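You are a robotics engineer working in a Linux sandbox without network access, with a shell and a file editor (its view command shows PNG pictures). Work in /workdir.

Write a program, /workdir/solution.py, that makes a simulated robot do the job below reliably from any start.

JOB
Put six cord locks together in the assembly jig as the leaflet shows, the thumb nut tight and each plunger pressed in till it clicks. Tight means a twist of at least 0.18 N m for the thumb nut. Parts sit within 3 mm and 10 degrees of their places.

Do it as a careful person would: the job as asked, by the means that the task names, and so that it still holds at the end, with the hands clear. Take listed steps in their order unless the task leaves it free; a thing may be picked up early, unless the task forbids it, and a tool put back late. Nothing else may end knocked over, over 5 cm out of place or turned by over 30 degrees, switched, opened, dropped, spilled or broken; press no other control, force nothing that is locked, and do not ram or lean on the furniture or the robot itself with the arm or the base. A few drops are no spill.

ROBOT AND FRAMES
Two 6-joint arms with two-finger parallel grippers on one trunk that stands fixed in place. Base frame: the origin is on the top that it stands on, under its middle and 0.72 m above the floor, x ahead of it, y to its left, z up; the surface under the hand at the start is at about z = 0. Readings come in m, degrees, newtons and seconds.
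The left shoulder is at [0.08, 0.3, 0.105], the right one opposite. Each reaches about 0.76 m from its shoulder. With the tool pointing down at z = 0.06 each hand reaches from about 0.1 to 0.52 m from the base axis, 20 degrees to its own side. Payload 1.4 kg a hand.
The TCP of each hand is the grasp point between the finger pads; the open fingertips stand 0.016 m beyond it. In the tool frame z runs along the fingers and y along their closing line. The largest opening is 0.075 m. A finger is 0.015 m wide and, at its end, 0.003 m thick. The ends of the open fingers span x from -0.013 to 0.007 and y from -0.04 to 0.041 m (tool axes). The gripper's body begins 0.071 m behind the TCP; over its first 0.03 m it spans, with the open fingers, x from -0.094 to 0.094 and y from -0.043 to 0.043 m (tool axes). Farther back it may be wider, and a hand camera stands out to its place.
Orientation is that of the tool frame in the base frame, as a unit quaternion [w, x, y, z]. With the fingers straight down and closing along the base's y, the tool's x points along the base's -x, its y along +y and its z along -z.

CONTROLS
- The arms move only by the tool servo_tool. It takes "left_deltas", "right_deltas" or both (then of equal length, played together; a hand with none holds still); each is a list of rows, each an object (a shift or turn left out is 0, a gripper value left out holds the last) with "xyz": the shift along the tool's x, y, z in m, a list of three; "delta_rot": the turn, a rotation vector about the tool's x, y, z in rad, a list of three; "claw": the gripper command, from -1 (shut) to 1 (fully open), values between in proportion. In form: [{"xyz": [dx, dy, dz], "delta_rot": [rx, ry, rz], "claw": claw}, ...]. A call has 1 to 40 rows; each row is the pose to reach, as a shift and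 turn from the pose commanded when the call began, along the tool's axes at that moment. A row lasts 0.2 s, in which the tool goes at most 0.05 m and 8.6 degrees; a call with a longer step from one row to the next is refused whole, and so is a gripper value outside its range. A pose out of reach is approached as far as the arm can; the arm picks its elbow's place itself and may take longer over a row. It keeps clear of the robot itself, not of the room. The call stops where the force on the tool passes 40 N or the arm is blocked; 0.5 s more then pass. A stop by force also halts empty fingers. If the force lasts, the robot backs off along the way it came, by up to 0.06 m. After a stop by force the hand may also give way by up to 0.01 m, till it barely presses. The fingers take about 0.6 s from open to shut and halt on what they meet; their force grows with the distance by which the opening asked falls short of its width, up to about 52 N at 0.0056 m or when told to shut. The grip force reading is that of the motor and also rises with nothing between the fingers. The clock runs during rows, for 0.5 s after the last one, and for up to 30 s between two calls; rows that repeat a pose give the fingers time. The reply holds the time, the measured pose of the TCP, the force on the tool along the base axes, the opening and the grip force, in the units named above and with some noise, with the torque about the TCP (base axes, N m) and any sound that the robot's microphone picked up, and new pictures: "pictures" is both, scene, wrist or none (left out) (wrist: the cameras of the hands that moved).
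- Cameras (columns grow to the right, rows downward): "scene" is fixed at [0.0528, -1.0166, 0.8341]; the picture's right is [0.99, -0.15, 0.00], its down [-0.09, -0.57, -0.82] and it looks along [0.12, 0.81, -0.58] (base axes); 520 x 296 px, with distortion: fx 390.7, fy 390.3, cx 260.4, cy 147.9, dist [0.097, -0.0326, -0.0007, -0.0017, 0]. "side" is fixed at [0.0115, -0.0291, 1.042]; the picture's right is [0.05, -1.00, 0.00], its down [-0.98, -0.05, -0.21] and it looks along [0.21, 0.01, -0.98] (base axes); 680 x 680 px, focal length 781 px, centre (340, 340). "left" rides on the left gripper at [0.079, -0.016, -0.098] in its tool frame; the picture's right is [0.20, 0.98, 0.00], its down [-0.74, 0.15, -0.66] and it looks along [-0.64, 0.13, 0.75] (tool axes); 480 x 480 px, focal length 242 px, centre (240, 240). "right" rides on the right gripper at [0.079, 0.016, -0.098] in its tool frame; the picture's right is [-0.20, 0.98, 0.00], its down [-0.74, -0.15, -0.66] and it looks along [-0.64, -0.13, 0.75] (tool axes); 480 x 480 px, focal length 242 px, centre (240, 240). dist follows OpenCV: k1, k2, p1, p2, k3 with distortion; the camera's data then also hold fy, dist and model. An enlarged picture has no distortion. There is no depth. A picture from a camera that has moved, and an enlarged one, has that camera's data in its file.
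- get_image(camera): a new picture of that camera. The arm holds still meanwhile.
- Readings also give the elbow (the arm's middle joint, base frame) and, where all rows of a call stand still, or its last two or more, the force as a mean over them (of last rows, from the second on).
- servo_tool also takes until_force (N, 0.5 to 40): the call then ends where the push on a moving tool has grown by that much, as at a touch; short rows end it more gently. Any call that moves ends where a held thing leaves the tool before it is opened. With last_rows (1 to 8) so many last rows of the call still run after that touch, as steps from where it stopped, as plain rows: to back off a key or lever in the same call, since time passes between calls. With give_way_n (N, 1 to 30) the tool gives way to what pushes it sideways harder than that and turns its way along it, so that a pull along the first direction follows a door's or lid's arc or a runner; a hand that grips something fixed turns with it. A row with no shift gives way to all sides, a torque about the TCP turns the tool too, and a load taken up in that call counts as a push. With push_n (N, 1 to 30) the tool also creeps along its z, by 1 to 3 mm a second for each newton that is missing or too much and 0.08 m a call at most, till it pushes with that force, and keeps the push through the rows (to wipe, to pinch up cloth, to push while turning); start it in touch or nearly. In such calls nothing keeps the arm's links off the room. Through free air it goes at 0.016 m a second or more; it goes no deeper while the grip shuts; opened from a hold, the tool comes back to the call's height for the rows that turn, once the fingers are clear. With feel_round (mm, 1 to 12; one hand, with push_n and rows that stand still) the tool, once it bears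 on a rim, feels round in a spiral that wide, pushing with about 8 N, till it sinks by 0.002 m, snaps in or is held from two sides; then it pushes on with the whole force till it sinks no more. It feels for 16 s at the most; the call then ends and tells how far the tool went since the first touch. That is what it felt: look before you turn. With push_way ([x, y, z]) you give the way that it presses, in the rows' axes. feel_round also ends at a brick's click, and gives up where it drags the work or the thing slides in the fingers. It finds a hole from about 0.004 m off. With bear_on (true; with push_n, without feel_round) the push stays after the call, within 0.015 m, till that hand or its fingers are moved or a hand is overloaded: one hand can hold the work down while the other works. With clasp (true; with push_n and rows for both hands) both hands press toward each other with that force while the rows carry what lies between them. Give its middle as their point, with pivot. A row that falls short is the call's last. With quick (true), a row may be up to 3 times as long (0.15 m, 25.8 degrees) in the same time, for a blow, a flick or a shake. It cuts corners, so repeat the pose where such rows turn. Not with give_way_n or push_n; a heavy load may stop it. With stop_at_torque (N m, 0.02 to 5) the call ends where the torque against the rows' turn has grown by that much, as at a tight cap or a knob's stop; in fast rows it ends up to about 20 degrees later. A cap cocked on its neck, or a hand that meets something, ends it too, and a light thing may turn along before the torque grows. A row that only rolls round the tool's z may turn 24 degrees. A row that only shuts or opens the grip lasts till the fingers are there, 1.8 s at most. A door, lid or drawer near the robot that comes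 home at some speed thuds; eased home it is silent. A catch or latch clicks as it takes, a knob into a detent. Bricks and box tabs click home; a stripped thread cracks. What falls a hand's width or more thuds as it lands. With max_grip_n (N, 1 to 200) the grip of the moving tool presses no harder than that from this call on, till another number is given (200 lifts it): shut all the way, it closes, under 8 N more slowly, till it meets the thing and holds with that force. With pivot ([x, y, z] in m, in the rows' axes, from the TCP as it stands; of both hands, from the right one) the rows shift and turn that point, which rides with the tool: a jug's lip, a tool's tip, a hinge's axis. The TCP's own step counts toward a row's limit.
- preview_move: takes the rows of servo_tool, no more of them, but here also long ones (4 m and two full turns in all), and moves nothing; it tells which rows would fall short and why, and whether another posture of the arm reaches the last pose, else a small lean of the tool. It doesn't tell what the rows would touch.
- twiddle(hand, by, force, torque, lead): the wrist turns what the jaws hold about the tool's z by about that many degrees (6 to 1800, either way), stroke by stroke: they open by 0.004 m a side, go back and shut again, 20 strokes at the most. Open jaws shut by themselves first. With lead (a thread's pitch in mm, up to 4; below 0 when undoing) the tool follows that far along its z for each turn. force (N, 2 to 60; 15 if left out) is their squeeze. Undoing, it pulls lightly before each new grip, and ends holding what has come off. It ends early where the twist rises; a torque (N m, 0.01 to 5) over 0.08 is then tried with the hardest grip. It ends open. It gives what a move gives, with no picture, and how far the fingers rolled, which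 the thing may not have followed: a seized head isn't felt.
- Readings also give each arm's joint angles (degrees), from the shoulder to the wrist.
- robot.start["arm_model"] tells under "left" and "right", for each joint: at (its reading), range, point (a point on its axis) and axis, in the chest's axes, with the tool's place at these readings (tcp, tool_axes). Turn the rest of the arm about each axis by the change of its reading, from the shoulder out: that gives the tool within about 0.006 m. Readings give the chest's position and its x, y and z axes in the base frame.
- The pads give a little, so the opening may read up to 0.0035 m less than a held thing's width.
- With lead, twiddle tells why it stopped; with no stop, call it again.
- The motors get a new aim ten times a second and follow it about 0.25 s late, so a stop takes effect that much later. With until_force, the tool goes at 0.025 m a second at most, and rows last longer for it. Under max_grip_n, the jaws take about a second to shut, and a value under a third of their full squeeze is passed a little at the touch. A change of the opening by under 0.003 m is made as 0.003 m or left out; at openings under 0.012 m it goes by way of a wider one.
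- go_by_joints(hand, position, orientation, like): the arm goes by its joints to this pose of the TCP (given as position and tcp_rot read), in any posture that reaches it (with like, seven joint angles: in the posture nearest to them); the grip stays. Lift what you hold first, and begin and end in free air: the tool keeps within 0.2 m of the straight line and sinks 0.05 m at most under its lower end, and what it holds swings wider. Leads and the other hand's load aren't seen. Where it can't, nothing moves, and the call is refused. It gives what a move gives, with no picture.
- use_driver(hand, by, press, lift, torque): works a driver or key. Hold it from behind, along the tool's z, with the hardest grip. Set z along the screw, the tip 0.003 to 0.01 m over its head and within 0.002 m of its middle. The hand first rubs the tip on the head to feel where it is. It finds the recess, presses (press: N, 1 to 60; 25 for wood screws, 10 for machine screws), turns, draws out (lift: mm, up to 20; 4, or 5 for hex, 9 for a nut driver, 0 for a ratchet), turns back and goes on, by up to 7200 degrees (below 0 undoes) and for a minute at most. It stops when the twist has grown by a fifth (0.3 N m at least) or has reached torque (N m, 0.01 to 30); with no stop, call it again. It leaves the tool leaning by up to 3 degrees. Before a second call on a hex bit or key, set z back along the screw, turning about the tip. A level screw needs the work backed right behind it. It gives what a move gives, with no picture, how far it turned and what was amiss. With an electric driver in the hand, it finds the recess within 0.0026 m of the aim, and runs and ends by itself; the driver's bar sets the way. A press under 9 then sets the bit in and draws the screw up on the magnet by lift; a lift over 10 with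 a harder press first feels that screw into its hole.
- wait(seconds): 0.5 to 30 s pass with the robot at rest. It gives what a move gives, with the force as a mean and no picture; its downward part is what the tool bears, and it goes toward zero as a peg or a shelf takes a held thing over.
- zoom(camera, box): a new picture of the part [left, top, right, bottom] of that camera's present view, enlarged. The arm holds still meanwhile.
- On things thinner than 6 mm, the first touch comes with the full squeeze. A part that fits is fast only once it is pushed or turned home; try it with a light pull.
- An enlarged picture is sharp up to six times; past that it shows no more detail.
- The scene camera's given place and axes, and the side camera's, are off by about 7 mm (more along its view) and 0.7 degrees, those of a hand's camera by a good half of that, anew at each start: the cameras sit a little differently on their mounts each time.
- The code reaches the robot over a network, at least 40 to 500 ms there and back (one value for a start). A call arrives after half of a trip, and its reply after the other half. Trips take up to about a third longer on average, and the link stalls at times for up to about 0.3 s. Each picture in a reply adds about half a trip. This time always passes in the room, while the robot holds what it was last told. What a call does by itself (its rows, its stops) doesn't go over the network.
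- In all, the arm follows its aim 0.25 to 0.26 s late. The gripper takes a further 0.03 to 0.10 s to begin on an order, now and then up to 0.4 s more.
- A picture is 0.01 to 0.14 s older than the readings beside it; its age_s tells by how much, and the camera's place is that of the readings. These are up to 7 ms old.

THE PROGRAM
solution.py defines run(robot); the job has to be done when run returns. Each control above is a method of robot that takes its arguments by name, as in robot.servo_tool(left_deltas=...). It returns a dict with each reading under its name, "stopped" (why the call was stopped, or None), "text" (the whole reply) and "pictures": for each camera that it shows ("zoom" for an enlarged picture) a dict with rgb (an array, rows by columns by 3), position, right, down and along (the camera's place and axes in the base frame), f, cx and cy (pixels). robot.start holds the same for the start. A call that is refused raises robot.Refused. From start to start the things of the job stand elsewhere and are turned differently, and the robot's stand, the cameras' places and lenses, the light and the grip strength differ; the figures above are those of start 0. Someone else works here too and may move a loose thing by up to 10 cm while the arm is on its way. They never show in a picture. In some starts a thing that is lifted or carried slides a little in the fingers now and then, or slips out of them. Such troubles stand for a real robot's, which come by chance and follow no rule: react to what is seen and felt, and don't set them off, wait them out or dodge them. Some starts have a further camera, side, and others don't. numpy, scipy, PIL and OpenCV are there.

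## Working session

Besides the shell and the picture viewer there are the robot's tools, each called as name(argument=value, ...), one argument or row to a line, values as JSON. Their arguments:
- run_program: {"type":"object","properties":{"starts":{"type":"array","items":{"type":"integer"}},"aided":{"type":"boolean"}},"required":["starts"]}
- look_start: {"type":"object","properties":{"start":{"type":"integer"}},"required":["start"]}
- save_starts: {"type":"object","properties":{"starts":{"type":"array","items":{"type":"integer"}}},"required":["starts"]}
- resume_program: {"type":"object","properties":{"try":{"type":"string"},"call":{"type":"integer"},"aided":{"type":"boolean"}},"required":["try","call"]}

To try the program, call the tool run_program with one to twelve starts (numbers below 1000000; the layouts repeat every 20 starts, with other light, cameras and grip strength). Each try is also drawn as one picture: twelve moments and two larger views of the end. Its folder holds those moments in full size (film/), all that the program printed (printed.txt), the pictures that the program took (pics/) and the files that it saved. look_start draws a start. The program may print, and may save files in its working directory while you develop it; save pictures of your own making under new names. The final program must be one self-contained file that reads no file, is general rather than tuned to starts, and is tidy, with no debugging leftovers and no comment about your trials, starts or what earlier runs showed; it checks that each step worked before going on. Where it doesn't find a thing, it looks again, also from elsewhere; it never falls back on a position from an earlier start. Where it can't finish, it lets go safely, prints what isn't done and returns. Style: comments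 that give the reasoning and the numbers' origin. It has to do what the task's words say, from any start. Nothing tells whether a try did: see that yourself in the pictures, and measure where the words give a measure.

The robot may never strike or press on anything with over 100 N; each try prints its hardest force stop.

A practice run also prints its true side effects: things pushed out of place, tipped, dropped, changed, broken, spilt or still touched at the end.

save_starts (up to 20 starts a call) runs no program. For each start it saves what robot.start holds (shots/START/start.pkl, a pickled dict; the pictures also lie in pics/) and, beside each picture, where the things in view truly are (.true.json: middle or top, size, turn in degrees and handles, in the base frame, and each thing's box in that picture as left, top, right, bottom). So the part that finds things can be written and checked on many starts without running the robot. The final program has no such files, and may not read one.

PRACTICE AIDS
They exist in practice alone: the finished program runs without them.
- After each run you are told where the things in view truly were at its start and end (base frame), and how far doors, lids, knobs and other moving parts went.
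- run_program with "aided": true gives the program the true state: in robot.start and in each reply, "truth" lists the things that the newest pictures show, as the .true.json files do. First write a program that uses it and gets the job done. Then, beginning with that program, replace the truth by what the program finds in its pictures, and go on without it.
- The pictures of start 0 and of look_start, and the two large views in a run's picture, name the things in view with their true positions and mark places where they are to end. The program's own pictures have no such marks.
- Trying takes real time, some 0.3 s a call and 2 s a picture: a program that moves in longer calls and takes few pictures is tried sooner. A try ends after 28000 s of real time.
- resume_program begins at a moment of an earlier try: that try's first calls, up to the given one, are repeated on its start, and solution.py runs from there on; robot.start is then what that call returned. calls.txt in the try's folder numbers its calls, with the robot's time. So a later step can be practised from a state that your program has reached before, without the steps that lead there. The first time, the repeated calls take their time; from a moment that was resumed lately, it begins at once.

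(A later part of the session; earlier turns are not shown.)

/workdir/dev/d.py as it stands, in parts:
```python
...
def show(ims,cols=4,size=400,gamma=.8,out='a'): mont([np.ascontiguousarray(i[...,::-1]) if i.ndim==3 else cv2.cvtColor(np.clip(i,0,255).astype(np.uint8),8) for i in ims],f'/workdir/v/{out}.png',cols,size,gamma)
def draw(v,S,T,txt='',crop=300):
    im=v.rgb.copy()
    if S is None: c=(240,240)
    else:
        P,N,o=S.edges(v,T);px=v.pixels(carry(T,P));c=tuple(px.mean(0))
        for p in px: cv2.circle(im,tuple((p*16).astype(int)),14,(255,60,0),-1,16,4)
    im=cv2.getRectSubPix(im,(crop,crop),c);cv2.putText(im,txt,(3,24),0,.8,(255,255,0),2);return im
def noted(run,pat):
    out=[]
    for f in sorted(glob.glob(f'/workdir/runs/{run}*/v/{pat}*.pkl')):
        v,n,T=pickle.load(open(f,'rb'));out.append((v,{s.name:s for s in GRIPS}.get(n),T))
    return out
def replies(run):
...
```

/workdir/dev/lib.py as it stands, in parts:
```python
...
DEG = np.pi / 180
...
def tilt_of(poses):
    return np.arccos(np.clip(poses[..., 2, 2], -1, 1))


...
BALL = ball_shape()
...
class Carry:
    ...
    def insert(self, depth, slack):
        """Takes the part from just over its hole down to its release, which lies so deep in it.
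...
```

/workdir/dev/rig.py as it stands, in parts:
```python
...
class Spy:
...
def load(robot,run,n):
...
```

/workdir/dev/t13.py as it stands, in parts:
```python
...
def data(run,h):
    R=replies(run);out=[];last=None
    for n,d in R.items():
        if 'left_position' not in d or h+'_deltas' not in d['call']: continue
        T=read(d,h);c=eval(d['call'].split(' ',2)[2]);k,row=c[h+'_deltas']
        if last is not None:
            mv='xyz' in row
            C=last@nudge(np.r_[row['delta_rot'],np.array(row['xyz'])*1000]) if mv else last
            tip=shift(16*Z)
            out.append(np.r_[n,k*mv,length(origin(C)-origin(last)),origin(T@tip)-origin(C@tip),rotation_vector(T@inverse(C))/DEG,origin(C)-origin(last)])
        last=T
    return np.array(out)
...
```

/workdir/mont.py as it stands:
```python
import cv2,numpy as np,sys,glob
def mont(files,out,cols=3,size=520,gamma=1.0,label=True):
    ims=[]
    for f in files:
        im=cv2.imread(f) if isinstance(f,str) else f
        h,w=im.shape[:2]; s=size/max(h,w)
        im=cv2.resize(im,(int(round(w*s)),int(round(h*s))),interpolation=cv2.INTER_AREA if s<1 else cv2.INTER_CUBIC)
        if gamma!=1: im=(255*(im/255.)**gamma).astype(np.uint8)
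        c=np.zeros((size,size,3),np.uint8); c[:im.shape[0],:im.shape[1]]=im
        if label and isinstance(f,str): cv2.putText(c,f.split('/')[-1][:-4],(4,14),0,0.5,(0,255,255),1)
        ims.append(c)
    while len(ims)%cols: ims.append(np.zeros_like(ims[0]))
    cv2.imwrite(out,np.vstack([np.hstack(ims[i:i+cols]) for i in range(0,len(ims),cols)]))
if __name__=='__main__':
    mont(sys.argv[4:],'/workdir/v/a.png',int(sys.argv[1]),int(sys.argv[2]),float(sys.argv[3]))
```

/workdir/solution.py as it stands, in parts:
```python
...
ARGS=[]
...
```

run_program(
  starts=[201,202,203,204],
  aided=true,
)

```text
start 201: the program crashed; ended at 1114 s after 591 calls; force stops 0; side effects: none; picture: runs/031_start201/film.png
truly, at the start (base frame, m): keeper bar middle [0.389, 0.211, 0.006], turned -93.0 degrees; cord lock ball middle [0.259, 0.164, 0.01], turned 113.0 degrees; small spring middle [0.34, 0.144, 0.005], turned 58.0 degrees; cord lock ball middle [0.229, 0.436, 0.01], turned -37.0 degrees; cord lock ball middle [0.419, -0.084, 0.01], turned 97.0 degrees; cord lock ball middle [0.201, 0.306, 0.01], turned -63.0 degrees; cord lock ball middle [0.414, 0.012, 0.01], turned -132.0 degrees; small spring middle [0.447, 0.176, 0.005], turned 165.0 degrees; cord lock ball middle [0.409, -0.031, 0.01], turned -67.0 degrees; thumb nut middle [0.232, -0.116, 0.008], turned -80.0 degrees; loose plunger middle [0.317, -0.202, 0.006], turned 110.0 degrees; loose plunger middle [0.44, -0.144, 0.006], turned 19.0 degrees; loose plunger middle [0.129, 0.041, 0.006], turned -63.0 degrees; loose plunger middle [0.306, 0.084, 0.006], turned -178.0 degrees; loose plunger middle [0.449, -0.211, 0.006], turned -87.0 degrees; loose plunger middle [0.152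, -0.141, 0.006], turned 11.0 degrees
truly, at the end (base frame, m): keeper bar middle [0.389, 0.211, 0.006], turned -93.0 degrees; cord lock ball middle [0.22, 0.178, 0.019], turned 90.0 degrees; cord lock ball middle [0.229, 0.436, 0.01], turned -37.0 degrees; small spring middle [0.268, -0.057, 0.005], turned -143.0 degrees; cord lock ball middle [0.22, 0.031, 0.019], turned 90.0 degrees; cord lock ball middle [0.22, 0.146, 0.019], turned -90.0 degrees; cord lock ball middle [0.22, 0.0, 0.019], turned -90.0 degrees; small spring middle [0.447, 0.176, 0.005], turned 165.0 degrees; cord lock ball middle [0.22, -0.032, 0.019], turned 91.0 degrees; small spring middle [0.445, -0.051, 0.005], turned 141.0 degrees; thumb nut middle [0.232, -0.116, 0.008], turned -80.0 degrees; loose plunger middle [0.317, -0.202, 0.006], turned 110.0 degrees; loose plunger middle [0.451, -0.091, 0.006], turned 144.0 degrees; loose plunger middle [0.129, 0.041, 0.006], turned -63.0 degrees; loose plunger middle [0.306, 0.084, 0.006], turned -178.0 degrees; loose plunger middle [0.449, -0.211, 0.006], turned -87.0 degrees
n_module_as_main
  File "<frozen runpy>", line 88, in _run_code
  File "solution.py", line 13, in run
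    try: lib.run(B.robot if ARGS else Spy(robot))
         ~~~~~~~^^^^^^^^^^^^^^^^^^^^^^^^^^^^^^^^^
  File "/workdir/dev/lib.py", line 2063, in run
    job.do()
    ~~~~~~^^
  File "/workdir/dev/lib.py", line 1828, in do
    self.persist(lambda: self.vacant[shape] or self.unfastened, step, PATIENCE)
    ~~~~~~~~~~~~^^^^^^^^^^^^^^^^^^^^^^^^^^^^^^^^^^^^^^^^^^^^^^^^^^^^^^^^^^^^^^^
  File "/workdir/dev/lib.py", line 1834, in persist
    step()
    ~~~~^^
  File "/workdir/dev/lib.py", line 1824, in step
    elif (part := self.bring(shape, fit)) and fasten:
                  ~~~~~~~~~~^^^^^^^^^^^^
  File "/workdir/dev/lib.py", line 1878, in bring
    part, hand = self.next_part(shape), None
                 ~~~~~~~~~~~~~~^^^^^^^
  File "/workdir/dev/lib.py", line 1850, in next_part
    self.comb()
    ~~~~~~~~~^^
  File "/workdir/dev/lib.py", line 1591, in comb
    self.inspect_all(spots[beside(solids, spots).min(1) < 12])
    ~~~~~~~~~~~~~~~~^^^^^^^^^^^^^^^^^^^^^^^^^^^^^^^^^^^^^^^^^^
  File "/workdir/dev/lib.py", line 1550, in inspect_all
    self.inspect(spot)
    ~~~~~~~~~~~~^^^^^^
  File "/workdir/dev/lib.py", line 1531, in inspect
    view = self.look(np.r_[point[:2], floor + 7])
  File "/workdir/dev/lib.py", line 1520, in look
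    self.travel(arm, joints, WIDEST)
    ~~~~~~~~~~~^^^^^^^^^^^^^^^^^^^^^
  File "/workdir/dev/lib.py", line 1474, in travel
    arm.follow(plan_way(self.scene, self.scene.solids(without), arm, joints, arm.gap, load), gap)
    ~~~~~~~~~~^^^^^^^^^^^^^^^^^^^^^^^^^^^^^^^^^^^^^^^^^^^^^^^^^^^^^^^^^^^^^^^^^^^^^^^^^^^^^^^^^^^
  File "/workdir/dev/lib.py", line 326, in follow
    self.send(piece, **(dict(options, gap=gap) if piece is pieces[-1] else {}))
    ~~~~~~~~~^^^^^^^^^^^^^^^^^^^^^^^^^^^^^^^^^^^^^^^^^^^^^^^^^^^^^^^^^^^^^^^^^^
  File "/workdir/dev/lib.py", line 304, in send
    self.servo(rows, **options)
    ~~~~~~~~~~^^^^^^^^^^^^^^^^^
  File "/workdir/dev/lib.py", line 295, in servo
    self.note(self.robot.servo_tool(**{self.hand + '_deltas': rows}, **options))
              ~~~~~~~~~~~~~~~~~~~~~^^^^^^^^^^^^^^^^^^^^^^^^^^^^^^^^^^^^^^^^^^^^
  File "/workdir/dev/rig.py", line 10, in f
    if time.time()-T0>CAP[0]: raise SystemError('time cap')
                              ^^^^^^^^^^^^^^^^^^^^^^^^^^^^^
SystemError: time cap

start 202: the program crashed; ended at 1370 s after 830 calls; force stops 2, the hardest at 46 N; side effects: none; picture: runs/031_start202/film.png
truly, at the start (base frame, m): keeper bar middle [0.462, 0.114, 0.006], turned -96.0 degrees; cord lock ball middle [0.331, 0.308, 0.01], turned -6.0 degrees; small spring middle [0.499, -0.184, 0.005], turned 24.0 degrees; cord lock ball middle [0.419, 0.317, 0.01], turned -26.0 degrees; cord lock ball middle [0.225, 0.009, 0.01], turned -60.0 degrees; cord lock ball middle [0.312, -0.071, 0.01], turned -101.0 degrees; small spring middle [0.208, -0.094, 0.005], turned -77.0 degrees; cord lock ball middle [0.177, 0.234, 0.01], turned -104.0 degrees; small spring middle [0.479, -0.088, 0.005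], turned 140.0 degrees; cord lock ball middle [0.22, 0.128, 0.01], turned -86.0 degrees; small spring middle [0.433, -0.046, 0.005], turned 15.0 degrees; thumb nut middle [0.129, -0.107, 0.008], turned 111.0 degrees; loose plunger middle [0.335, 0.027, 0.006], turned 1.0 degrees; loose plunger middle [0.259, -0.225, 0.006], turned 145.0 degrees; loose plunger middle [0.127, -0.168, 0.006], turned -128.0 degrees; loose plunger middle [0.212, -0.032, 0.006], turned -7.0 degrees
truly, at the end (base frame, m): keeper bar middle [0.27, 0.023, 0.024], turned 90.0 degrees; cord lock ball middle [0.27, -0.05, 0.019], turned -91.0 degrees; small spring middle [0.271, 0.096, 0.016], turned 11.0 degrees; cord lock ball middle [0.27, 0.064, 0.019], turned -91.0 degrees; small spring middle [0.3, 0.109, 0.005], turned 84.0 degrees; cord lock ball middle [0.27, -0.019, 0.019], turned -90.0 degrees; cord lock ball middle [0.27, -0.082, 0.019], turned -90.0 degrees; small spring middle [0.27, -0.081, 0.016], turned -133.0 degrees; cord lock ball middle [0.27, 0.096, 0.019], turned -90.0 degrees; small spring middle [0.27, 0.062, 0.016], turned 167.0 degrees; cord lock ball middle [0.27, 0.128, 0.019], turned -91.0 degrees; small spring middle [0.27, -0.017, 0.016], turned -172.0 degrees; thumb nut middle [0.27, 0.023, 0.038], turned 19.0 degrees; loose plunger middle [0.335, 0.027, 0.006], turned 1.0 degrees; loose plunger middle [0.259, -0.225, 0.006], turned 145.0 degrees; loose plunger middle [0.212, -0.032, 0.006], turned -7.0 degrees
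g another go: no hand can get at the spring.
Having another go: no hand can get at the spring.
Having another go: no hand can get at the spring.
Having another go: no hand can get at the spring.
Having another go: no hand can get at the spring.
Having another go: no hand can get at the spring.
Having another go: no hand can get at the spring.
Having another go: no hand can get at the spring.
Having another go: no hand can get at the spring.
Having another go: no hand can get at the spring.
Having another go: no hand can get at the spring.
Having another go: no hand can get at the spring.
Having another go: no hand can get at the spring.
Having another go: no hand can get at the spring.
Having another go: no hand can get at the spring.
Having another go: no hand can get at the spring.
Having another go: no hand can get at the spring.
Stopped: no hand can get at the spring. Not done: 1 x spring not fitted, 6 x plunger not fitted.
real 1109 cpu 129 MB 438
Traceback (most recent call last):
  File "solution.py", line 13, in run
    try: lib.run(B.robot if ARGS else Spy(robot))
         ~~~~~~~^^^^^^^^^^^^^^^^^^^^^^^^^^^^^^^^^
  File "/workdir/dev/lib.py", line 2069, in run
    job.park(arm)
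    ~~~~~~~~^^^^^
  File "/workdir/dev/lib.py", line 1479, in park
    arm.follow(plan_way(self.scene, self.scene.solids(), arm, parked, arm.gap)
    ~~~~~~~~~~^^^^^^^^^^^^^^^^^^^^^^^^^^^^^^^^^^^^^^^^^^^^^^^^^^^^^^^^^^^^^^^^
  File "/workdir/dev/lib.py", line 326, in follow
    self.send(piece, **(dict(options, gap=gap) if piece is pieces[-1] else {}))
    ~~~~~~~~~^^^^^^^^^^^^^^^^^^^^^^^^^^^^^^^^^^^^^^^^^^^^^^^^^^^^^^^^^^^^^^^^^^
  File "/workdir/dev/lib.py", line 304, in send
    self.servo(rows, **options)
    ~~~~~~~~~~^^^^^^^^^^^^^^^^^
  File "/workdir/dev/lib.py", line 295, in servo
    self.note(self.robot.servo_tool(**{self.hand + '_deltas': rows}, **options))
              ~~~~~~~~~~~~~~~~~~~~~^^^^^^^^^^^^^^^^^^^^^^^^^^^^^^^^^^^^^^^^^^^^
  File "/workdir/dev/rig.py", line 10, in f
    if time.time()-T0>CAP[0]: raise SystemError('time cap')
                              ^^^^^^^^^^^^^^^^^^^^^^^^^^^^^
SystemError: time cap

start 203: the program crashed; ended at 1168 s after 564 calls; force stops 0; side effects: none; picture: runs/031_start203/film.png
truly, at the start (base frame, m): keeper bar middle [0.44, 0.148, 0.006], turned -90.0 degrees; cord lock ball middle [0.373, 0.017, 0.01], turned -128.0 degrees; small spring middle [0.193, 0.127, 0.005], turned 90.0 degrees; cord lock ball middle [0.499, 0.163, 0.01], turned 68.0 degrees; small spring middle [0.499, -0.029, 0.005], turned -162.0 degrees; cord lock ball middle [0.324, -0.055, 0.01], turned -90.0 degrees; small spring middle [0.185, 0.176, 0.005], turned 45.0 degrees; cord lock ball middle [0.384, 0.343, 0.01], turned -12.0 degrees; small spring middle [0.316, 0.039, 0.005], turned 45.0 degrees; cord lock ball middle [0.312, 0.079, 0.01], turned -140.0 degrees; small spring middle [0.187, -0.039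, 0.005], turned -83.0 degrees; cord lock ball middle [0.231, 0.099, 0.01], turned 46.0 degrees; small spring middle [0.466, -0.178, 0.005], turned -130.0 degrees; thumb nut middle [0.134, -0.199, 0.008], turned 28.0 degrees; loose plunger middle [0.173, 0.027, 0.006], turned -79.0 degrees; loose plunger middle [0.49, -0.096, 0.006], turned 90.0 degrees
truly, at the end (base frame, m): keeper bar middle [0.44, 0.148, 0.006], turned -90.0 degrees; cord lock ball middle [0.373, 0.017, 0.01], turned -128.0 degrees; small spring middle [0.193, 0.127, 0.005], turned 90.0 degrees; cord lock ball middle [0.493, 0.16, 0.01], turned -36.0 degrees; small spring middle [0.499, -0.029, 0.005], turned -162.0 degrees; cord lock ball middle [0.27, -0.066, 0.026], turned -89.0 degrees; small spring middle [0.185, 0.176, 0.005], turned 45.0 degrees; cord lock ball middle [0.403, 0.342, 0.011], turned -44.0 degrees; small spring middle [0.316, 0.039, 0.005], turned 45.0 degrees; cord lock ball middle [0.271, 0.097, 0.02], turned -176.0 degrees; small spring middle [0.187, -0.039, 0.005], turned -83.0 degrees; cord lock ball middle [0.225, 0.096, 0.01], turned 79.0 degrees; small spring middle [0.466, -0.178, 0.005], turned -130.0 degrees; thumb nut middle [0.134, -0.199, 0.008], turned 28.0 degrees; loose plunger middle [0.173, 0.027, 0.006], turned -79.0 degrees; loose plunger middle [0.49, -0.096, 0.006], turned 90.0 degrees
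sit right.
Having another go: the ball isn't where it was.
Having another go: the robot's body is in the way of the ball.
Having another go: the ball isn't where it was.
Having another go: the left arm didn't arrive: None.
Having another go: no hand can get at the ball.
real 870 cpu 121 MB 460
Traceback (most recent call last):
  File "solution.py", line 13, in run
    try: lib.run(B.robot if ARGS else Spy(robot))
         ~~~~~~~^^^^^^^^^^^^^^^^^^^^^^^^^^^^^^^^^
  File "/workdir/dev/lib.py", line 2063, in run
    job.do()
    ~~~~~~^^
  File "/workdir/dev/lib.py", line 1828, in do
    self.persist(lambda: self.vacant[shape] or self.unfastened, step, PATIENCE)
    ~~~~~~~~~~~~^^^^^^^^^^^^^^^^^^^^^^^^^^^^^^^^^^^^^^^^^^^^^^^^^^^^^^^^^^^^^^^
  File "/workdir/dev/lib.py", line 1834, in persist
    step()
    ~~~~^^
  File "/workdir/dev/lib.py", line 1824, in step
    elif (part := self.bring(shape, fit)) and fasten:
                  ~~~~~~~~~~^^^^^^^^^^^^
  File "/workdir/dev/lib.py", line 1881, in bring
    hand.pick()
    ~~~~~~~~~^^
  File "/workdir/dev/lib.py", line 1667, in pick
    self.bench.travel(arm, arm.joints_for(raised(part.place @ grip, HOVER)), self.opening(part.place @ grip))
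    ~~~~~~~~~~~~~~~~~^^^^^^^^^^^^^^^^^^^^^^^^^^^^^^^^^^^^^^^^^^^^^^^^^^^^^^^^^^^^^^^^^^^^^^^^^^^^^^^^^^^^^^^^
  File "/workdir/dev/lib.py", line 1474, in travel
    arm.follow(plan_way(self.scene, self.scene.solids(without), arm, joints, arm.gap, load), gap)
    ~~~~~~~~~~^^^^^^^^^^^^^^^^^^^^^^^^^^^^^^^^^^^^^^^^^^^^^^^^^^^^^^^^^^^^^^^^^^^^^^^^^^^^^^^^^^^
  File "/workdir/dev/lib.py", line 326, in follow
    self.send(piece, **(dict(options, gap=gap) if piece is pieces[-1] else {}))
    ~~~~~~~~~^^^^^^^^^^^^^^^^^^^^^^^^^^^^^^^^^^^^^^^^^^^^^^^^^^^^^^^^^^^^^^^^^^
  File "/workdir/dev/lib.py", line 304, in send
    self.servo(rows, **options)
    ~~~~~~~~~~^^^^^^^^^^^^^^^^^
  File "/workdir/dev/lib.py", line 295, in servo
    self.note(self.robot.servo_tool(**{self.hand + '_deltas': rows}, **options))
              ~~~~~~~~~~~~~~~~~~~~~^^^^^^^^^^^^^^^^^^^^^^^^^^^^^^^^^^^^^^^^^^^^
  File "/workdir/dev/rig.py", line 10, in f
    if time.time()-T0>CAP[0]: raise SystemError('time cap')
                              ^^^^^^^^^^^^^^^^^^^^^^^^^^^^^
SystemError: time cap

start 204: the program crashed; ended at 917 s after 608 calls; force stops 0; side effects: none; picture: runs/031_start204/film.png
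truly, at the start (base frame, m): keeper bar middle [0.44, 0.248, 0.006], turned -90.0 degrees; cord lock ball middle [0.393, 0.165, 0.01], turned 54.0 degrees; small spring middle [0.331, -0.087, 0.005], turned -86.0 degrees; cord lock ball middle [0.334, 0.474, 0.01], turned -109.0 degrees; cord lock ball middle [0.307, 0.106, 0.01], turned 22.0 degrees; small spring middle [0.488, 0.085, 0.005], turned -123.0 degrees; cord lock ball middle [0.139, 0.371, 0.01], turned 141.0 degrees; cord lock ball middle [0.436, 0.009, 0.009], turned 88.0 degrees; small spring middle [0.499, 0.128, 0.005], turned 173.0 degrees; cord lock ball middle [0.229, 0.051, 0.01], turned -14.0 degrees; small spring middle [0.485, -0.048, 0.005], turned -88.0 degrees; thumb nut middle [0.465, -0.097, 0.008], turned 13.0 degrees; loose plunger middle [0.219, -0.059, 0.006], turned -73.0 degrees; loose plunger middle [0.165, -0.015, 0.006], turned 38.0 degrees; loose plunger middle [0.1, 0.147, 0.006], turned 109.0 degrees; loose plunger middle [0.492, 0.293, 0.006], turned -68.0 degrees
truly, at the end (base frame, m): keeper bar middle [0.44, 0.248, 0.006], turned -90.0 degrees; cord lock ball middle [0.393, 0.165, 0.01], turned 54.0 degrees; small spring middle [0.331, -0.087, 0.005], turned -86.0 degrees; cord lock ball middle [0.334, 0.474, 0.01], turned -109.0 degrees; cord lock ball middle [0.269, 0.05, 0.02], turned 16.0 degrees; cord lock ball middle [0.271, 0.228, 0.02], turned -168.0 degrees; small spring middle [0.209, 0.13, 0.005], turned -167.0 degrees; cord lock ball middle [0.436, 0.009, 0.009], turned 88.0 degrees; cord lock ball middle [0.27, 0.082, 0.02], turned -79.0 degrees; small spring middle [0.485, -0.048, 0.005], turned -88.0 degrees; thumb nut middle [0.465, -0.097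, 0.008], turned 13.0 degrees; loose plunger middle [0.219, -0.059, 0.006], turned -73.0 degrees; loose plunger middle [0.165, -0.015, 0.006], turned 38.0 degrees; loose plunger middle [0.1, 0.147, 0.006], turned 109.0 degrees; loose plunger middle [0.492, 0.293, 0.006], turned -68.0 degrees; loose plunger middle [0.458, 0.072, 0.006], turned 44.0 degrees
can get at the ball.
Having another go: no hand can get at the ball.
Having another go: the left arm didn't arrive: None.
Having another go: the left arm didn't arrive: None.
Having another go: no hand can get at the ball.
Having another go: no hand can get at the ball.
real 709 cpu 104 MB 462
Traceback (most recent call last):
  File "solution.py", line 13, in run
    try: lib.run(B.robot if ARGS else Spy(robot))
         ~~~~~~~^^^^^^^^^^^^^^^^^^^^^^^^^^^^^^^^^
  File "/workdir/dev/lib.py", line 2063, in run
    job.do()
    ~~~~~~^^
  File "/workdir/dev/lib.py", line 1828, in do
    self.persist(lambda: self.vacant[shape] or self.unfastened, step, PATIENCE)
    ~~~~~~~~~~~~^^^^^^^^^^^^^^^^^^^^^^^^^^^^^^^^^^^^^^^^^^^^^^^^^^^^^^^^^^^^^^^
  File "/workdir/dev/lib.py", line 1834, in persist
    step()
    ~~~~^^
  File "/workdir/dev/lib.py", line 1824, in step
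    elif (part := self.bring(shape, fit)) and fasten:
                  ~~~~~~~~~~^^^^^^^^^^^^
  File "/workdir/dev/lib.py", line 1881, in bring
    hand.pick()
    ~~~~~~~~~^^
  File "/workdir/dev/lib.py", line 1667, in pick
    self.bench.travel(arm, arm.joints_for(raised(part.place @ grip, HOVER)), self.opening(part.place @ grip))
    ~~~~~~~~~~~~~~~~~^^^^^^^^^^^^^^^^^^^^^^^^^^^^^^^^^^^^^^^^^^^^^^^^^^^^^^^^^^^^^^^^^^^^^^^^^^^^^^^^^^^^^^^^
  File "/workdir/dev/lib.py", line 1474, in travel
    arm.follow(plan_way(self.scene, self.scene.solids(without), arm, joints, arm.gap, load), gap)
    ~~~~~~~~~~^^^^^^^^^^^^^^^^^^^^^^^^^^^^^^^^^^^^^^^^^^^^^^^^^^^^^^^^^^^^^^^^^^^^^^^^^^^^^^^^^^^
  File "/workdir/dev/lib.py", line 326, in follow
    self.send(piece, **(dict(options, gap=gap) if piece is pieces[-1] else {}))
    ~~~~~~~~~^^^^^^^^^^^^^^^^^^^^^^^^^^^^^^^^^^^^^^^^^^^^^^^^^^^^^^^^^^^^^^^^^^
  File "/workdir/dev/lib.py", line 304, in send
    self.servo(rows, **options)
    ~~~~~~~~~~^^^^^^^^^^^^^^^^^
  File "/workdir/dev/lib.py", line 295, in servo
    self.note(self.robot.servo_tool(**{self.hand + '_deltas': rows}, **options))
              ~~~~~~~~~~~~~~~~~~~~~^^^^^^^^^^^^^^^^^^^^^^^^^^^^^^^^^^^^^^^^^^^^
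  File "/workdir/dev/rig.py", line 10, in f
    if time.time()-T0>CAP[0]: raise SystemError('time cap')
                              ^^^^^^^^^^^^^^^^^^^^^^^^^^^^^
SystemError: time cap
```

```bash
cd /workdir && cat > exp/full.py <<'E'
from rig import *
import resource,traceback
def run(robot):
    t0=time.time();lib.print=lambda s:None if s.startswith('Having') else print(s)
    if ARGS:
        B=load(robot,ARGS[0],int(ARGS[1]));lib.Job,J=(lambda r:B),lib.Job;do=B.do
        def do2(): lib.Job=J;del B.do;do()
        B.do=do2
    try: lib.run(B.robot if ARGS else Spy(robot))
    except Exception as e: print('ABORT',repr(e));open('log.txt','a').write(traceback.format_exc())
    print('troubles %d real %.0f cpu %.0f MB %d'%(len(NT),time.time()-t0,time.process_time(),resource.getrusage(0).ru_maxrss/1000))
E
sort -k2 -n /tmp/mem.log | tail -2; for s in 201 203; do echo == $s; grep -v "inspect.*None$\| ck " runs/031_start$s/log.txt | sed 's/np.float64//;s/array//;s/  */ /g' | grep -v "^[0-9]* \(line\|track\|down\)" | awk '$1>150 || $2=="sides"' | cut -c1-130 | head -70; done
```

```text
12:37:13 1234 2750 13
12:44:14 1278 2706 13
== 201
62 sides 0.07 [432 138 77 508 195 135 34 119 350 47 128 256]
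169 inspect [ 296. -201. 0.] 0.00 ('plunger', ([ 298.66, -199.57, 5.83]), (79.0))
182 inspect [115. 84. 0.] 0.00 ('spring', ([116.75, 84.46, 5. ]), (0.0))
220 inspect [429. -89. 0.] 0.00 ('plunger', ([433.29, -86.91, 6.05]), (84.0))
235 move ball [242.03 167.08 10.2 ] 12.31 left True [-0. 0. 1.]
245 hold 20.00 0.96 [-0.29 0.15 -0.02] [-0.24 1.14 -0.49]
247 hold 20.00 0.98 [-0. -0.01 0. ] [0.03 0. 0.11]
261 at [-0.74 0.02 -1.09] [-1.0, 0.6, 1.3] None
265 measure 0.89 [ 0.18 0.41 -0.44] [-0.36 -0.42 -0.26]
265 move ball [184.13 309.04 10.2 ] 6.94 left True [-0. 0. 1.]
284 hold 17.40 0.99 [-0.21 0.21 -0.05] [0.12 1.12 0.07]
287 hold 17.40 0.98 [-0.02 0.04 -0. ] [-0.21 -0.16 0.14]
295 at [-0.39 -0.4 -0.69] [0.3, -0.5, 0.2] None
299 measure 0.84 [-0.07 -0.06 0.18] [-0.61 -0.45 -0.31]
299 move ball [395.96 15.61 10.2 ] 3.92 left True [-0. 0. 1.]
307 hold 17.60 0.50 [-1.87 0.68 -0.17] [-1.06 2.74 0.28]
309 hold 17.60 0.65 [0.02 0.01 0. ] [0.15 1.29 0.46]
325 at [ 0.75 0.51 -0.71] [0.1, -2.0, 2.6] None
329 measure 0.79 [ 0.09 0.06 -0.31] [-0.23 2.17 -6.08]
329 move ball [391.39 -28.78 10.2 ] 3.67 right True [ 0. -0. 1.]
341 hold 17.40 0.98 [-0.29 -0.14 -0.03] [-0.15 0.79 -0.09]
344 hold 17.40 0.98 [-0.03 0.01 -0. ] [-0.03 -0.16 -0.02]
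350 at [-0.59 0.21 -0.34] [-1.7, -2.7, 1.7] None
354 measure 0.85 [-0.24 0.17 0.82] [ 0.44 -1. 0.04]
354 move ball [401.45 -82.47 10.2 ] 5.17 right True [0. 0. 1.]
370 hold 17.20 0.98 [-1.59 -0.23 -0.14] [0.45 0.77 0.51]
372 hold 17.20 0.99 [-0.02 -0.03 -0. ] [ 0.2 -0.2 -0.73]
388 at [-0.02 -0.34 -0.63] [0.8, -1.0, 1.8] None
392 measure 0.87 [-0.15 -0.03 -0.42] [ 0.39 -0.87 -0.55]
== 203
62 sides 0.07 [535 35 25 424 269 139 47 152 317 58 126 210]
176 inspect [318. 31. 0.] 0.00 ('spring', ([318.66, 32.2 , 5. ]), (0.0))
227 inspect [143. -53. 0.] 0.00 ('plunger', ([143.65, -58.31, 6.05]), (84.0))
245 move ball [394.63 336.86 10.2 ] 3.14 left True [-0. 0. 1.]
258 hold 17.30 0.97 [-0.91 0.01 -0.07] [0.14 0. 0.53]
261 hold 17.30 0.95 [-0.41 0.07 -0.03] [0.04 1.08 0.21]
277 at [1.1 1.93 0.46] [-2.4, -11.0, 5.7] None
320 inspect [414. 335. 0.] 0.00 ('ball', ([413.21, 335.72, 12.18]), (136.0))
333 TROUBLE the left arm didn't arrive: None
333 move ball [315.88 76.54 10.2 ] 6.43 left True [-0. 0. 1.]
344 hold 17.30 0.96 [-0.18 0.13 -0.02] [-0.13 0.36 0.63]
347 hold 17.30 0.95 [ 0.04 -0.01 0. ] [ 0.01 0.25 -0.15]
359 at [-1.01 0.94 4.81] [-0.8, -1.0, 13.2] None
361 hold 17.30 0.99 [-0.42 0.14 -0.03] [0. 1.34 0.4 ]
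365 at [0.55 0.65 2.45] [-3.0, 0.4, 11.4] None
369 measure 0.82 [ 0.6 -0.58 5.21] [-0.14 -0.95 -0.33]
372 inspect [275.22 77.47 22.15] 9 ('ball', ([275.51, 75.44, 19.2 ]), (0.0))
372 TROUBLE the ball doesn't sit right
372 move ball [275.51 75.44 19.2 ] 3.90 left True [0. 0. 1.]
394 hold 17.30 0.51 [3.1 1.51 0.65] [1.74 2.2 6.47]
396 hold 17.30 0.58 [0.06 0. 0. ] [1.12 2.52 3.93]
400 at [-1.21 0.54 0.24] [1.6, -1.8, 6.0] None
404 measure 0.06 [ 4.44 3.44 -7.07] [ 1.32 2.82 -3.85]
406 inspect [275.45 91.56 21.17] 9 ('ball', ([273.97, 94.42, 26.2 ]), (161.0))
406 TROUBLE the ball isn't to be seen in its place
406 move ball [234.74 98.74 10.2 ] 9.35 left True [-0. 0. 1.]
421 hold 17.30 0.94 [0.54 0.08 0.06] [ 0.27 -0.08 -0.58]
423 hold 17.30 0.97 [-0.18 0.09 -0.02] [-0.45 3.02 0.13]
439 at [ 2.33 -2.36 1.34] [-1.1, -10.2, 9.2] None
447 inspect [237.3 92.27 16.06] 0.00 ('ball', ([230.27, 90.99, 10.2 ]), (164.0))
447 TROUBLE the left arm didn't arrive: None
447 TROUBLE no hand can get at the ball
447 move ball [326.49 -60.05 10.2 ] 4.55 right True [-0. -0. 1.]
463 hold 17.30 0.95 [ 0.3 -0.01 0.02] [-0.41 -0.11 -1.01]
465 hold 17.30 0.99 [ 0.03 -0.07 0. ] [0.42 0.25 0.1 ]
481 at [-0.62 -0.51 4.75] [-0.3, 1.3, 11.3] None
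483 hold 17.30 1.00 [-1.01 -0.15 -0.08] [0.01 0.95 0.56]
493 at [-0.49 -0.54 3.38] [-0.2, -0.3, 12.6] None
495 hold 17.30 0.50 [-1.06 -0.16 -0.06] [-0.07 2.45 0.4 ]
499 at [-0.54 0.33 2.04] [1.0, 3.0, 12.5] None
499 at [-0.54 0.33 2.04] [1.0, 3.0, 12.5] None
503 measure 0.79 [-0.11 0.74 5.57] [-0.84 -0.48 2.11]
505 inspect [270.99 -68.81 21.75] 9 ('ball', ([272.92, -64.84, 19.2 ]), (22.0))
505 TROUBLE the ball doesn't sit right
505 move ball [272.92 -64.84 19.2 ] 8.53 left True [-0.37 0.08 0.93]
511 inspect [272.92 -64.84 19.2 ] 9 ('ball', ([269.26, -73.61, 19.2 ]), (0.0))
511 TROUBLE the ball isn't where it was
511 move ball [377.02 11.65 10.2 ] 41.92 left False [ 0.14 -0.09 -0.99]
512 move ball [377.02 11.65 10.2 ] 41.92 left False [ 0.14 -0.09 -0.99]
513 move ball [377.02 11.65 10.2 ] 41.92 left False [ 0.14 -0.09 -0.99]
514 move ball [377.02 11.65 10.2 ] 41.92 left False [ 0.14 -0.09 -0.99]
515 move ball [377.02 11.65 10.2 ] 41.92 left False [ 0.14 -0.09 -0.99]
516 move ball [377.02 11.65 10.2 ] 41.92 left False [ 0.14 -0.09 -0.99]
517 move ball [377.02 11.65 10.2 ] 41.92 left False [ 0.14 -0.09 -0.99]
518 move ball [377.02 11.65 10.2 ] 41.92 left False [ 0.14 -0.09 -0.99]
519 TROUBLE the robot's body is in the way of the ball
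519 move ball [377.02 11.65 10.2 ] 43.88 left False [ 0.14 -0.09 -0.99]
526 inspect [377.02 11.65 10.2 ] 0.00 ('ball', ([376.44, 10.4 , 12.18]), (148.0))
526 TROUBLE the ball isn't where it was
526 move ball [505.61 154.99 10.2 ] 4.14 left True [ 0. -0. 1.]
538 hold 17.30 0.94 [ 0.62 -0.16 0.05] [-0.04 -0.97 0.29]
540 hold 17.30 0.77 [-0.14 0.03 -0.01] [-0.1 -2.25 0. ]
556 at [2.27 3.68 1.77] [5.2, -10.6, 7.2] None
564 inspect [504.63 156.02 11.66] 0.00 ('ball', ([499.71, 149.7 , 10.2 ]), (168.0))
564 TROUBLE the left arm didn't arrive: None
564 TROUBLE no hand can get at the ball
564 move ball [413.21 335.72 12.18] 32.46 left False [-0.37 0.59 -0.72]
```

```bash
cd /workdir && cat > lg <<'E'
#!/bin/sh
# lg RUN FROM TO [grep -v pattern]
sed 's/np.float64//;s/array//;s/  */ /g;s/\[ /[/g' /workdir/runs/$1/log.txt | awk -v a=$2 -v b=$3 '$1+0>=a && $1+0<=b' | grep -v "inspect.*None$\| ck " | grep -v "${4:-zzzz}" | cut -c1-${W:-130}
E
chmod +x lg; ./lg 031_start203 245 280; ./lg 031_start203 347 369 ; ls runs/031_start203/ck; python3 - <<'E'
import sys; sys.path.insert(0,'dev')
from d import *
ims=[]
for p in ('0261','0347','0369','0372','0465','0503'):
  for v,S,T in noted('031_start203',p): ims+=[draw(v,S,T,p,crop=480)]
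show(ims,3,400)
R=replies('031_start203')
for n in range(275,282):
    d=R[n]
    if 'left_position' in d: print(n,d['call'][:160],d['left_position']*1000,d['left_contact_force'],d['extra'][-1:])
E
```

```text
245 move ball [394.63 336.86 10.2 ] 3.14 left True [-0. 0. 1.]
248 track 0.86 0.71 [-0.16 0.21 -0.01]
250 track 0.86 0.69 [-0.09 -0.01 -0.01]
253 track 0.82 0.68 [-0.43 1.46 -0.04]
255 track 0.81 0.66 [0.12 0.27 0.01]
255 down [-0.13 -0.64 -0.15]
258 hold 17.30 0.97 [-0.91 0.01 -0.07] [0.14 0. 0.53]
261 hold 17.30 0.95 [-0.41 0.07 -0.03] [0.04 1.08 0.21]
264 line [-1.39 -6.55 -0.54] [-1.77 0.14 -0.41]
266 line [-0.96 -5.68 -0.71] [-1.7 0.42 0.3 ]
268 line [-1.16 -5.82 -0.78] [-1.63 0.3 0.33]
270 line [-0.83 -5.86 -0.71] [-1.38 0.38 0.36]
272 line [-0.73 -5.55 -0.78] [-1.61 0.27 0.34]
274 line [-0.87 -5.51 -1.02] [-1.3 0.44 0.33]
276 line [-0.9 -5.37 -1.07] [-1.34 0.44 0.07]
277 at [1.1 1.93 0.46] [-2.4, -11.0, 5.7] None
347 hold 17.30 0.95 [0.04 -0.01 0. ] [0.01 0.25 -0.15]
350 line [-0.98 0.79 -0.36] [0.31 0.16 -0.08]
352 line [-0.34 -0.73 -0.59] [-0.07 0.01 -0.09]
354 line [-0.37 -0.65 -0.06] [-0.09 0.01 -0.08]
356 line [-0.37 -0.65 -0.15] [-0.08 0.01 -0.08]
358 line [-0.22 -0.35 -0.11] [-0.08 -0.02 -0.13]
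359 at [-1.01 0.94 4.81] [-0.8, -1.0, 13.2] None
361 hold 17.30 0.99 [-0.42 0.14 -0.03] [0. 1.34 0.4 ]
364 line [0.55 0.07 0.18] [0.01 -0.23 -0.03]
365 at [0.55 0.65 2.45] [-3.0, 0.4, 11.4] None
369 measure 0.82 [0.6 -0.58 5.21] [-0.14 -0.95 -0.33]
275 275 servo_tool {'left_deltas': (1, {'xyz': [0.0026014164766805835, 0.00019233664798699125, -0.0006349048956675247], 'delta_rot': [-0.0030433020439190415, 0.0118 [271.5 150.2  42.3] [ -0.9 -10.3   4.2] []
277 277 servo_tool {'left_deltas': (10, {'xyz': [0.005461412209115139, 0.0010502969494877164, 0.009087338688396443], 'delta_rot': [-0.006274659360704772, 0.02432414 [273.  157.3  34.9] [ -2.4 -11.    5.7] []
278 278 servo_tool {'left_deltas': (2, {'xyz': [0.0017965843797778972, -0.0002753839452610123, -0.023805560057087994], 'delta_rot': [-0.00334797777863133, -0.005584 [272.5 181.1  61.4] [-0.2 -0.1 -1. ] []
279 279 servo_tool {'left_deltas': (2, {'xyz': [0.002483460383333792, -0.000905507008538649, -0.021778251785662193], 'delta_rot': [0.00011102942833681203, 5.8747873 [272.8 181.5  83.9] [-1.3  0.4 -1.4] []
280 280 servo_tool {'left_deltas': (15, {'xyz': [0.15833009401712098, 0.10731925804089519, 0.049060229608561046], 'delta_rot': [0.10227527240606751, -0.142157656741 [384.2 342.1  51.7] [-4.7 -0.9 -1. ] []
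281 281 servo_tool {'left_deltas': (6, {'xyz': [0.00046636720788472986, -1.7019475452869415e-05, 0.02253573924304174], 'delta_rot': [0.010754372346598144, 0.0050804 [382.7 342.   29.1] [ 3.1  0.3 -0.2] []ls: cannot access 'runs/031_start203/ck': No such file or directory
```

View /workdir/v/a.png

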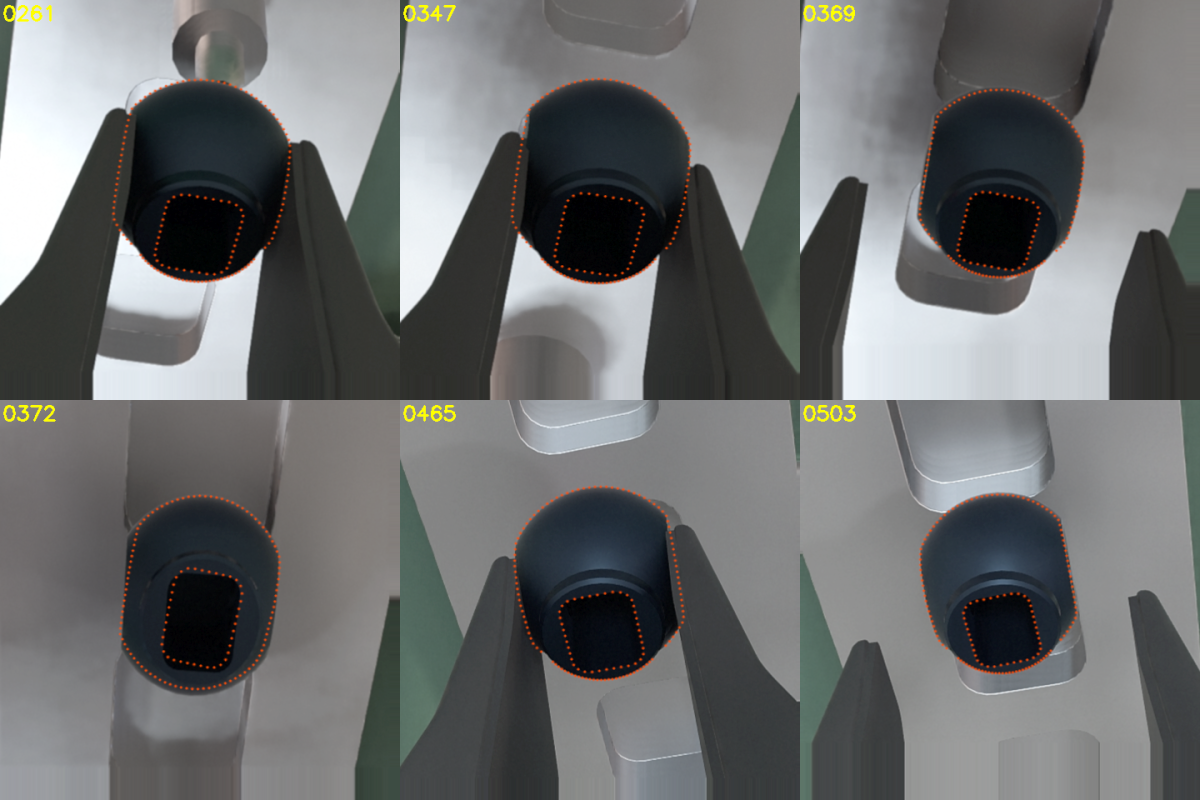

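```bash
cd /workdir && ./lg 031_start204 60 700 "line\|track\|down\|hold\|inspect" | head -12; echo; ./lg 031_start202 370 900 "line\|track\|down\|stroke.*None" | uniq | head -80; grep "stopped" runs/031_start202/replies.txt | sed 's/{.*stopped/ /' | cut -c1-200; grep "inspect \[2[01].* 4[34]" runs/031_start201/log.txt | head -3
```

```text
62 fixtures 0 [0.31 0.61 0.48]
62 sides 0.09 [454 51 18 355 159 110 42 105 393 79 109 276]
291 move ball [225.24 53.04 10.2 ] 4.72 right True [0. 0. 1.]
316 at [-0.38 -0.68 2.53] [-3.1, -5.3, 5.1] None
320 measure 0.66 [0.05 0.7 4.95] [0.99 -0.37 1.44]
323 TROUBLE the ball doesn't sit right
323 move ball [264.89 38.93 19.2 ] 4.43 left True [-0. -0. 1.]
362 at [0.54 -1.37 -0.39] [3.1, -2.1, 7.7] None
366 measure 0.09 [4.72 2.13 -4.97] [2.51 11.15 -4.66]
430 TROUBLE the ball isn't to be seen in its place
430 move ball [133.71 374.21 10.2 ] 14.09 left False [-0. 0. 1.]
432 move ball [133.71 374.21 10.2 ] 14.95 left False [-0. 0. 1.]

388 inspect [317. 320. 0.] 0.00 ('ball', ([319.2 , 320.63, 10.2 ]), (0.0))
390 inspect [406. 333. 0.] 0.00 ('ball', ([406.34, 333.71, 10.2 ]), (0.0))
390 move ball [406.34 333.71 10.2 ] 3.23 left True [-0. 0. 1.]
400 hold 17.30 0.99 [-0.18 0.14 -0.02] [0.32 0.52 -0.15]
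403 hold 17.30 0.98 [-0.03 0.05 -0. ] [-0.23 -0.19 -0.49]
411 at [0.42 0.16 -0.34] [0.8, -2.2, 4.8] None
415 measure 0.97 [0.12 0.05 -0.19] [-0.52 -0.66 -1.08]
415 move ball [319.2 320.63 10.2 ] 3.77 left True [0. -0. 1.]
425 hold 17.50 0.99 [-0.04 0.23 -0.01] [0.02 0.99 -0.47]
428 hold 17.50 0.93 [-0.04 0.09 -0. ] [-0.28 -0.29 -0.75]
436 at [0.27 -0.17 -0.4 ] [4.0, -6.8, 4.4] None
440 measure 0.95 [0.12 0.08 -0.45] [-0.92 -0.78 -1.61]
440 move keeper bar [454.7 130.26 5.5 ] 3.58 left True [0. 0. 1.]
455 hold 35.90 1.00 [-0.57 0.04 -0.9 ] [0.45 0.38 -0.41]
458 hold 35.90 1.00 [-0.14 0.26 0.36] [0.16 0.01 -0.05]
470 at [-0.54 -0.02 -0.23] [0.1, 0.8, 0.0] None
473 bar 1.00 [-0.06 0.17 -0.35 -0.43 0.16 0.23]
473 move thumb nut [130.22 -100.57 8. ] 3.30 left True [-0. -0. 1.]
485 hold 24.70 0.53 [-0.39 0.39 -0.03] [-0.67 -3.48 0. ]
488 hold 24.70 0.42 [-0.07 -0.06 -0.01] [0.8 -1.23 0. ]
493 hold 24.50 0.35 [-0.37 -0.07 -0.06] [-1.07 -7.34 -0. ]
493 at [1.33 -0.13 3.17] [1.8, -4.0, 8.3] None
495 hold 24.50 0.43 [-0.01 0.11 -0. ] [-2.61 1.77 -0. ]
504 hold 24.50 0.35 [-0.14 -0.06 -0.03] [0.35 -2.7 0. ]
504 at [-0.39 0.43 3.35] [3.5, -6.4, 7.6] None
506 hold 24.50 0.35 [-0.05 0.08 -0.02] [-1.06 -0.96 -0. ]
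514 at [0.64 1.75 3.4 ] [3.1, -6.9, 9.0] None
515 feel : [[1.0, 0.0, 0.0001], [0.0, 1.0, 0.0], [-0.0001, 0.0, 1.0]]|stops so far: 10, the hardest at 46 N
516 hold 24.50 0.29 [-0.18 0.02 -0.06] [0.94 1.91 0. ]
525 inspect [132.55 -99.97 10.29] 0.00 ('thumb nut', ([134.81, -96.35, 8. ]), (0.0))
525 TROUBLE the thumb nut has slid in the fingers
525 move thumb nut [134.81 -96.35 8. ] 3.59 left True [-0. -0. 1.]
541 hold 24.80 0.67 [1.54 0.08 0.12] [0.57 1.96 0. ]
544 hold 24.80 0.70 [0.01 0.01 0. ] [-0.17 0.47 0. ]
549 hold 24.80 0.44 [0.21 0.03 0.01] [-0.26 -1.84 -0. ]
549 at [0.15 -0.29 0.02] [0.3, -1.7, 4.2] None
553 measure 0.64 [0.1 0.1 -0.55] [0. 0. -0.]
645 stroke -0.10 stopped in row 13 (left hand): the torque grew by the amount asked; the commanded pose is now the measured one
651 tight 104.85 0.14
652 tight 102.41 0.18
653 tight 99.84 0.15
654 tight 97.49 0.11
655 tight 95.44 0.16
656 tight 92.98 0.22
657 tight 90.51 0.23
658 tight 88.23 0.25
659 tight 85.87 0.35
660 tight 83.80 0.32
661 tight 81.47 0.32
662 tight 79.38 0.36
663 tight 76.96 0.37
664 tight 74.31 0.40
668 measure 0.47 [-0.12 0.11 -0.15] [-0. -0. 0.]
668 TROUBLE no hand can get at the spring
668 move spring [207.92 -84.6 5. ] 5.13 right True [0. 0. 1.]
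680 hold 6.10 0.75 [0.32 0.07 0.03] [-0. 0. 0.]
682 hold 6.10 0.64 [0.71 -0.14 0.05] [-0. 0. -0.]
694 at [-0.55 -0.15 -0.72] [-0.3, 0.2, 0.2] None
701 socket
701 move spring [228.51 -138.82 5. ] 5.17 right True [0. 0. 1.]
710 hold 6.10 0.71 [-0.65 -0.14 -0.06] [0. -0. 0.]
712 hold 6.10 0.57 [0.65 0.14 0.05] [0. -0. 0.]
716 at [-0.91 -0.21 -0.95] [0.1, 0.4, 0.8] None
723 socket
723 move spring [432.51 -30.5 5. ] 6.15 right True [0. 0. 1.]
735 hold 6.10 0.63 [-1.7 -0.07 -0.15] [0. 0. -0.]
738 hold 6.10 0.54 [0.39 -0.21 0.03] [0. 0. -0.]
752 at [-0.41 0.45 -0.4 ] [-0.8, -0.4, 1.6] None
758 socket
758 move spring [479.61 -70.41 5. ] 8.80 right True [0. 0. 1.]
779 hold 6.00 0.66 [1.46 0.32 -0.12] [0. 0. 0.]
781 hold 6.00 0.60 [0.36 0.08 -0.03] [0. 0. -0.]
789 at [-0.53 -1.68 0.59] [-0.8, -2.1, 2.5] None
796 socket
796 move spring [503.55 -166.03 5. ] 9.77 right True [0. 0. 1.]
815 hold 6.10 0.66 [-0.37 -0.08 0.03] [-0. -0. -0.]
817 hold 6.10 0.62 [-0. 0. 0.] [0. 0. 0.]
823 at [0.24 0.18 -0.47] [-1.5, -2.0, 0.2] None
830 socket
830 TROUBLE no hand can get at the spring
134 servo_tool   in row 12 (left hand): the arm was blocked; the commanded pose is now the measured one
136 servo_tool   in row 3 (left hand): the arm was blocked; the commanded pose is now the measured one
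138 servo_tool   in row 3 (left hand): the arm was blocked (forearm on something outside); the commanded pose is now the measured one
139 servo_tool   in row 10 (left hand): the arm was blocked; the commanded pose is now the measured one
140 servo_tool   in row 3 (left hand): the arm was blocked; the commanded pose is now the measured one
141 servo_tool   in row 3 (left hand): the arm was blocked; the commanded pose is now the measured one
199 servo_tool   in row 10 (left hand): the force on the tool passed its limit at 40 N (the readings are from after the stop); the commanded pose is now the measured one
200 servo_tool   in row 4 (left hand): the arm was blocked (forearm on something outside); the commanded pose is now the measured one
201 servo_tool   in row 4 (left hand): the arm was blocked (forearm on something outside); the commanded pose is now the measured one
235 servo_tool   in row 14 (left hand): the force on the tool passed its limit at 46 N (the readings are from after the stop); the commanded pose is now the measured one
645 servo_tool   in row 13 (left hand): the torque grew by the amount asked; the commanded pose is now the measured one
```

```bash
cd /workdir && python3 - <<'E'
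import sys; sys.path.insert(0,'dev')
from d import *
ims=[]
for r in ('031_start203','031_start204','031_start201'):
  for f,(v,S,T) in zip(sorted(glob.glob(f'/workdir/runs/{r}*/v/*inspect*.pkl')),noted(r,'*inspect')):
    if S is BALL and tilt_of(T)>.2: ims+=[draw(v,S,T,r[-3:]+' '+f.split('/')[-1][1:4]+' %d'%(tilt_of(T)/DEG),crop=400)]
for v,S,T in noted('031_start201','0307'): ims+=[draw(v,S,T,'307',crop=400)]
show(ims[:15],5,300,.55)
E
```

```text
(no output)
```

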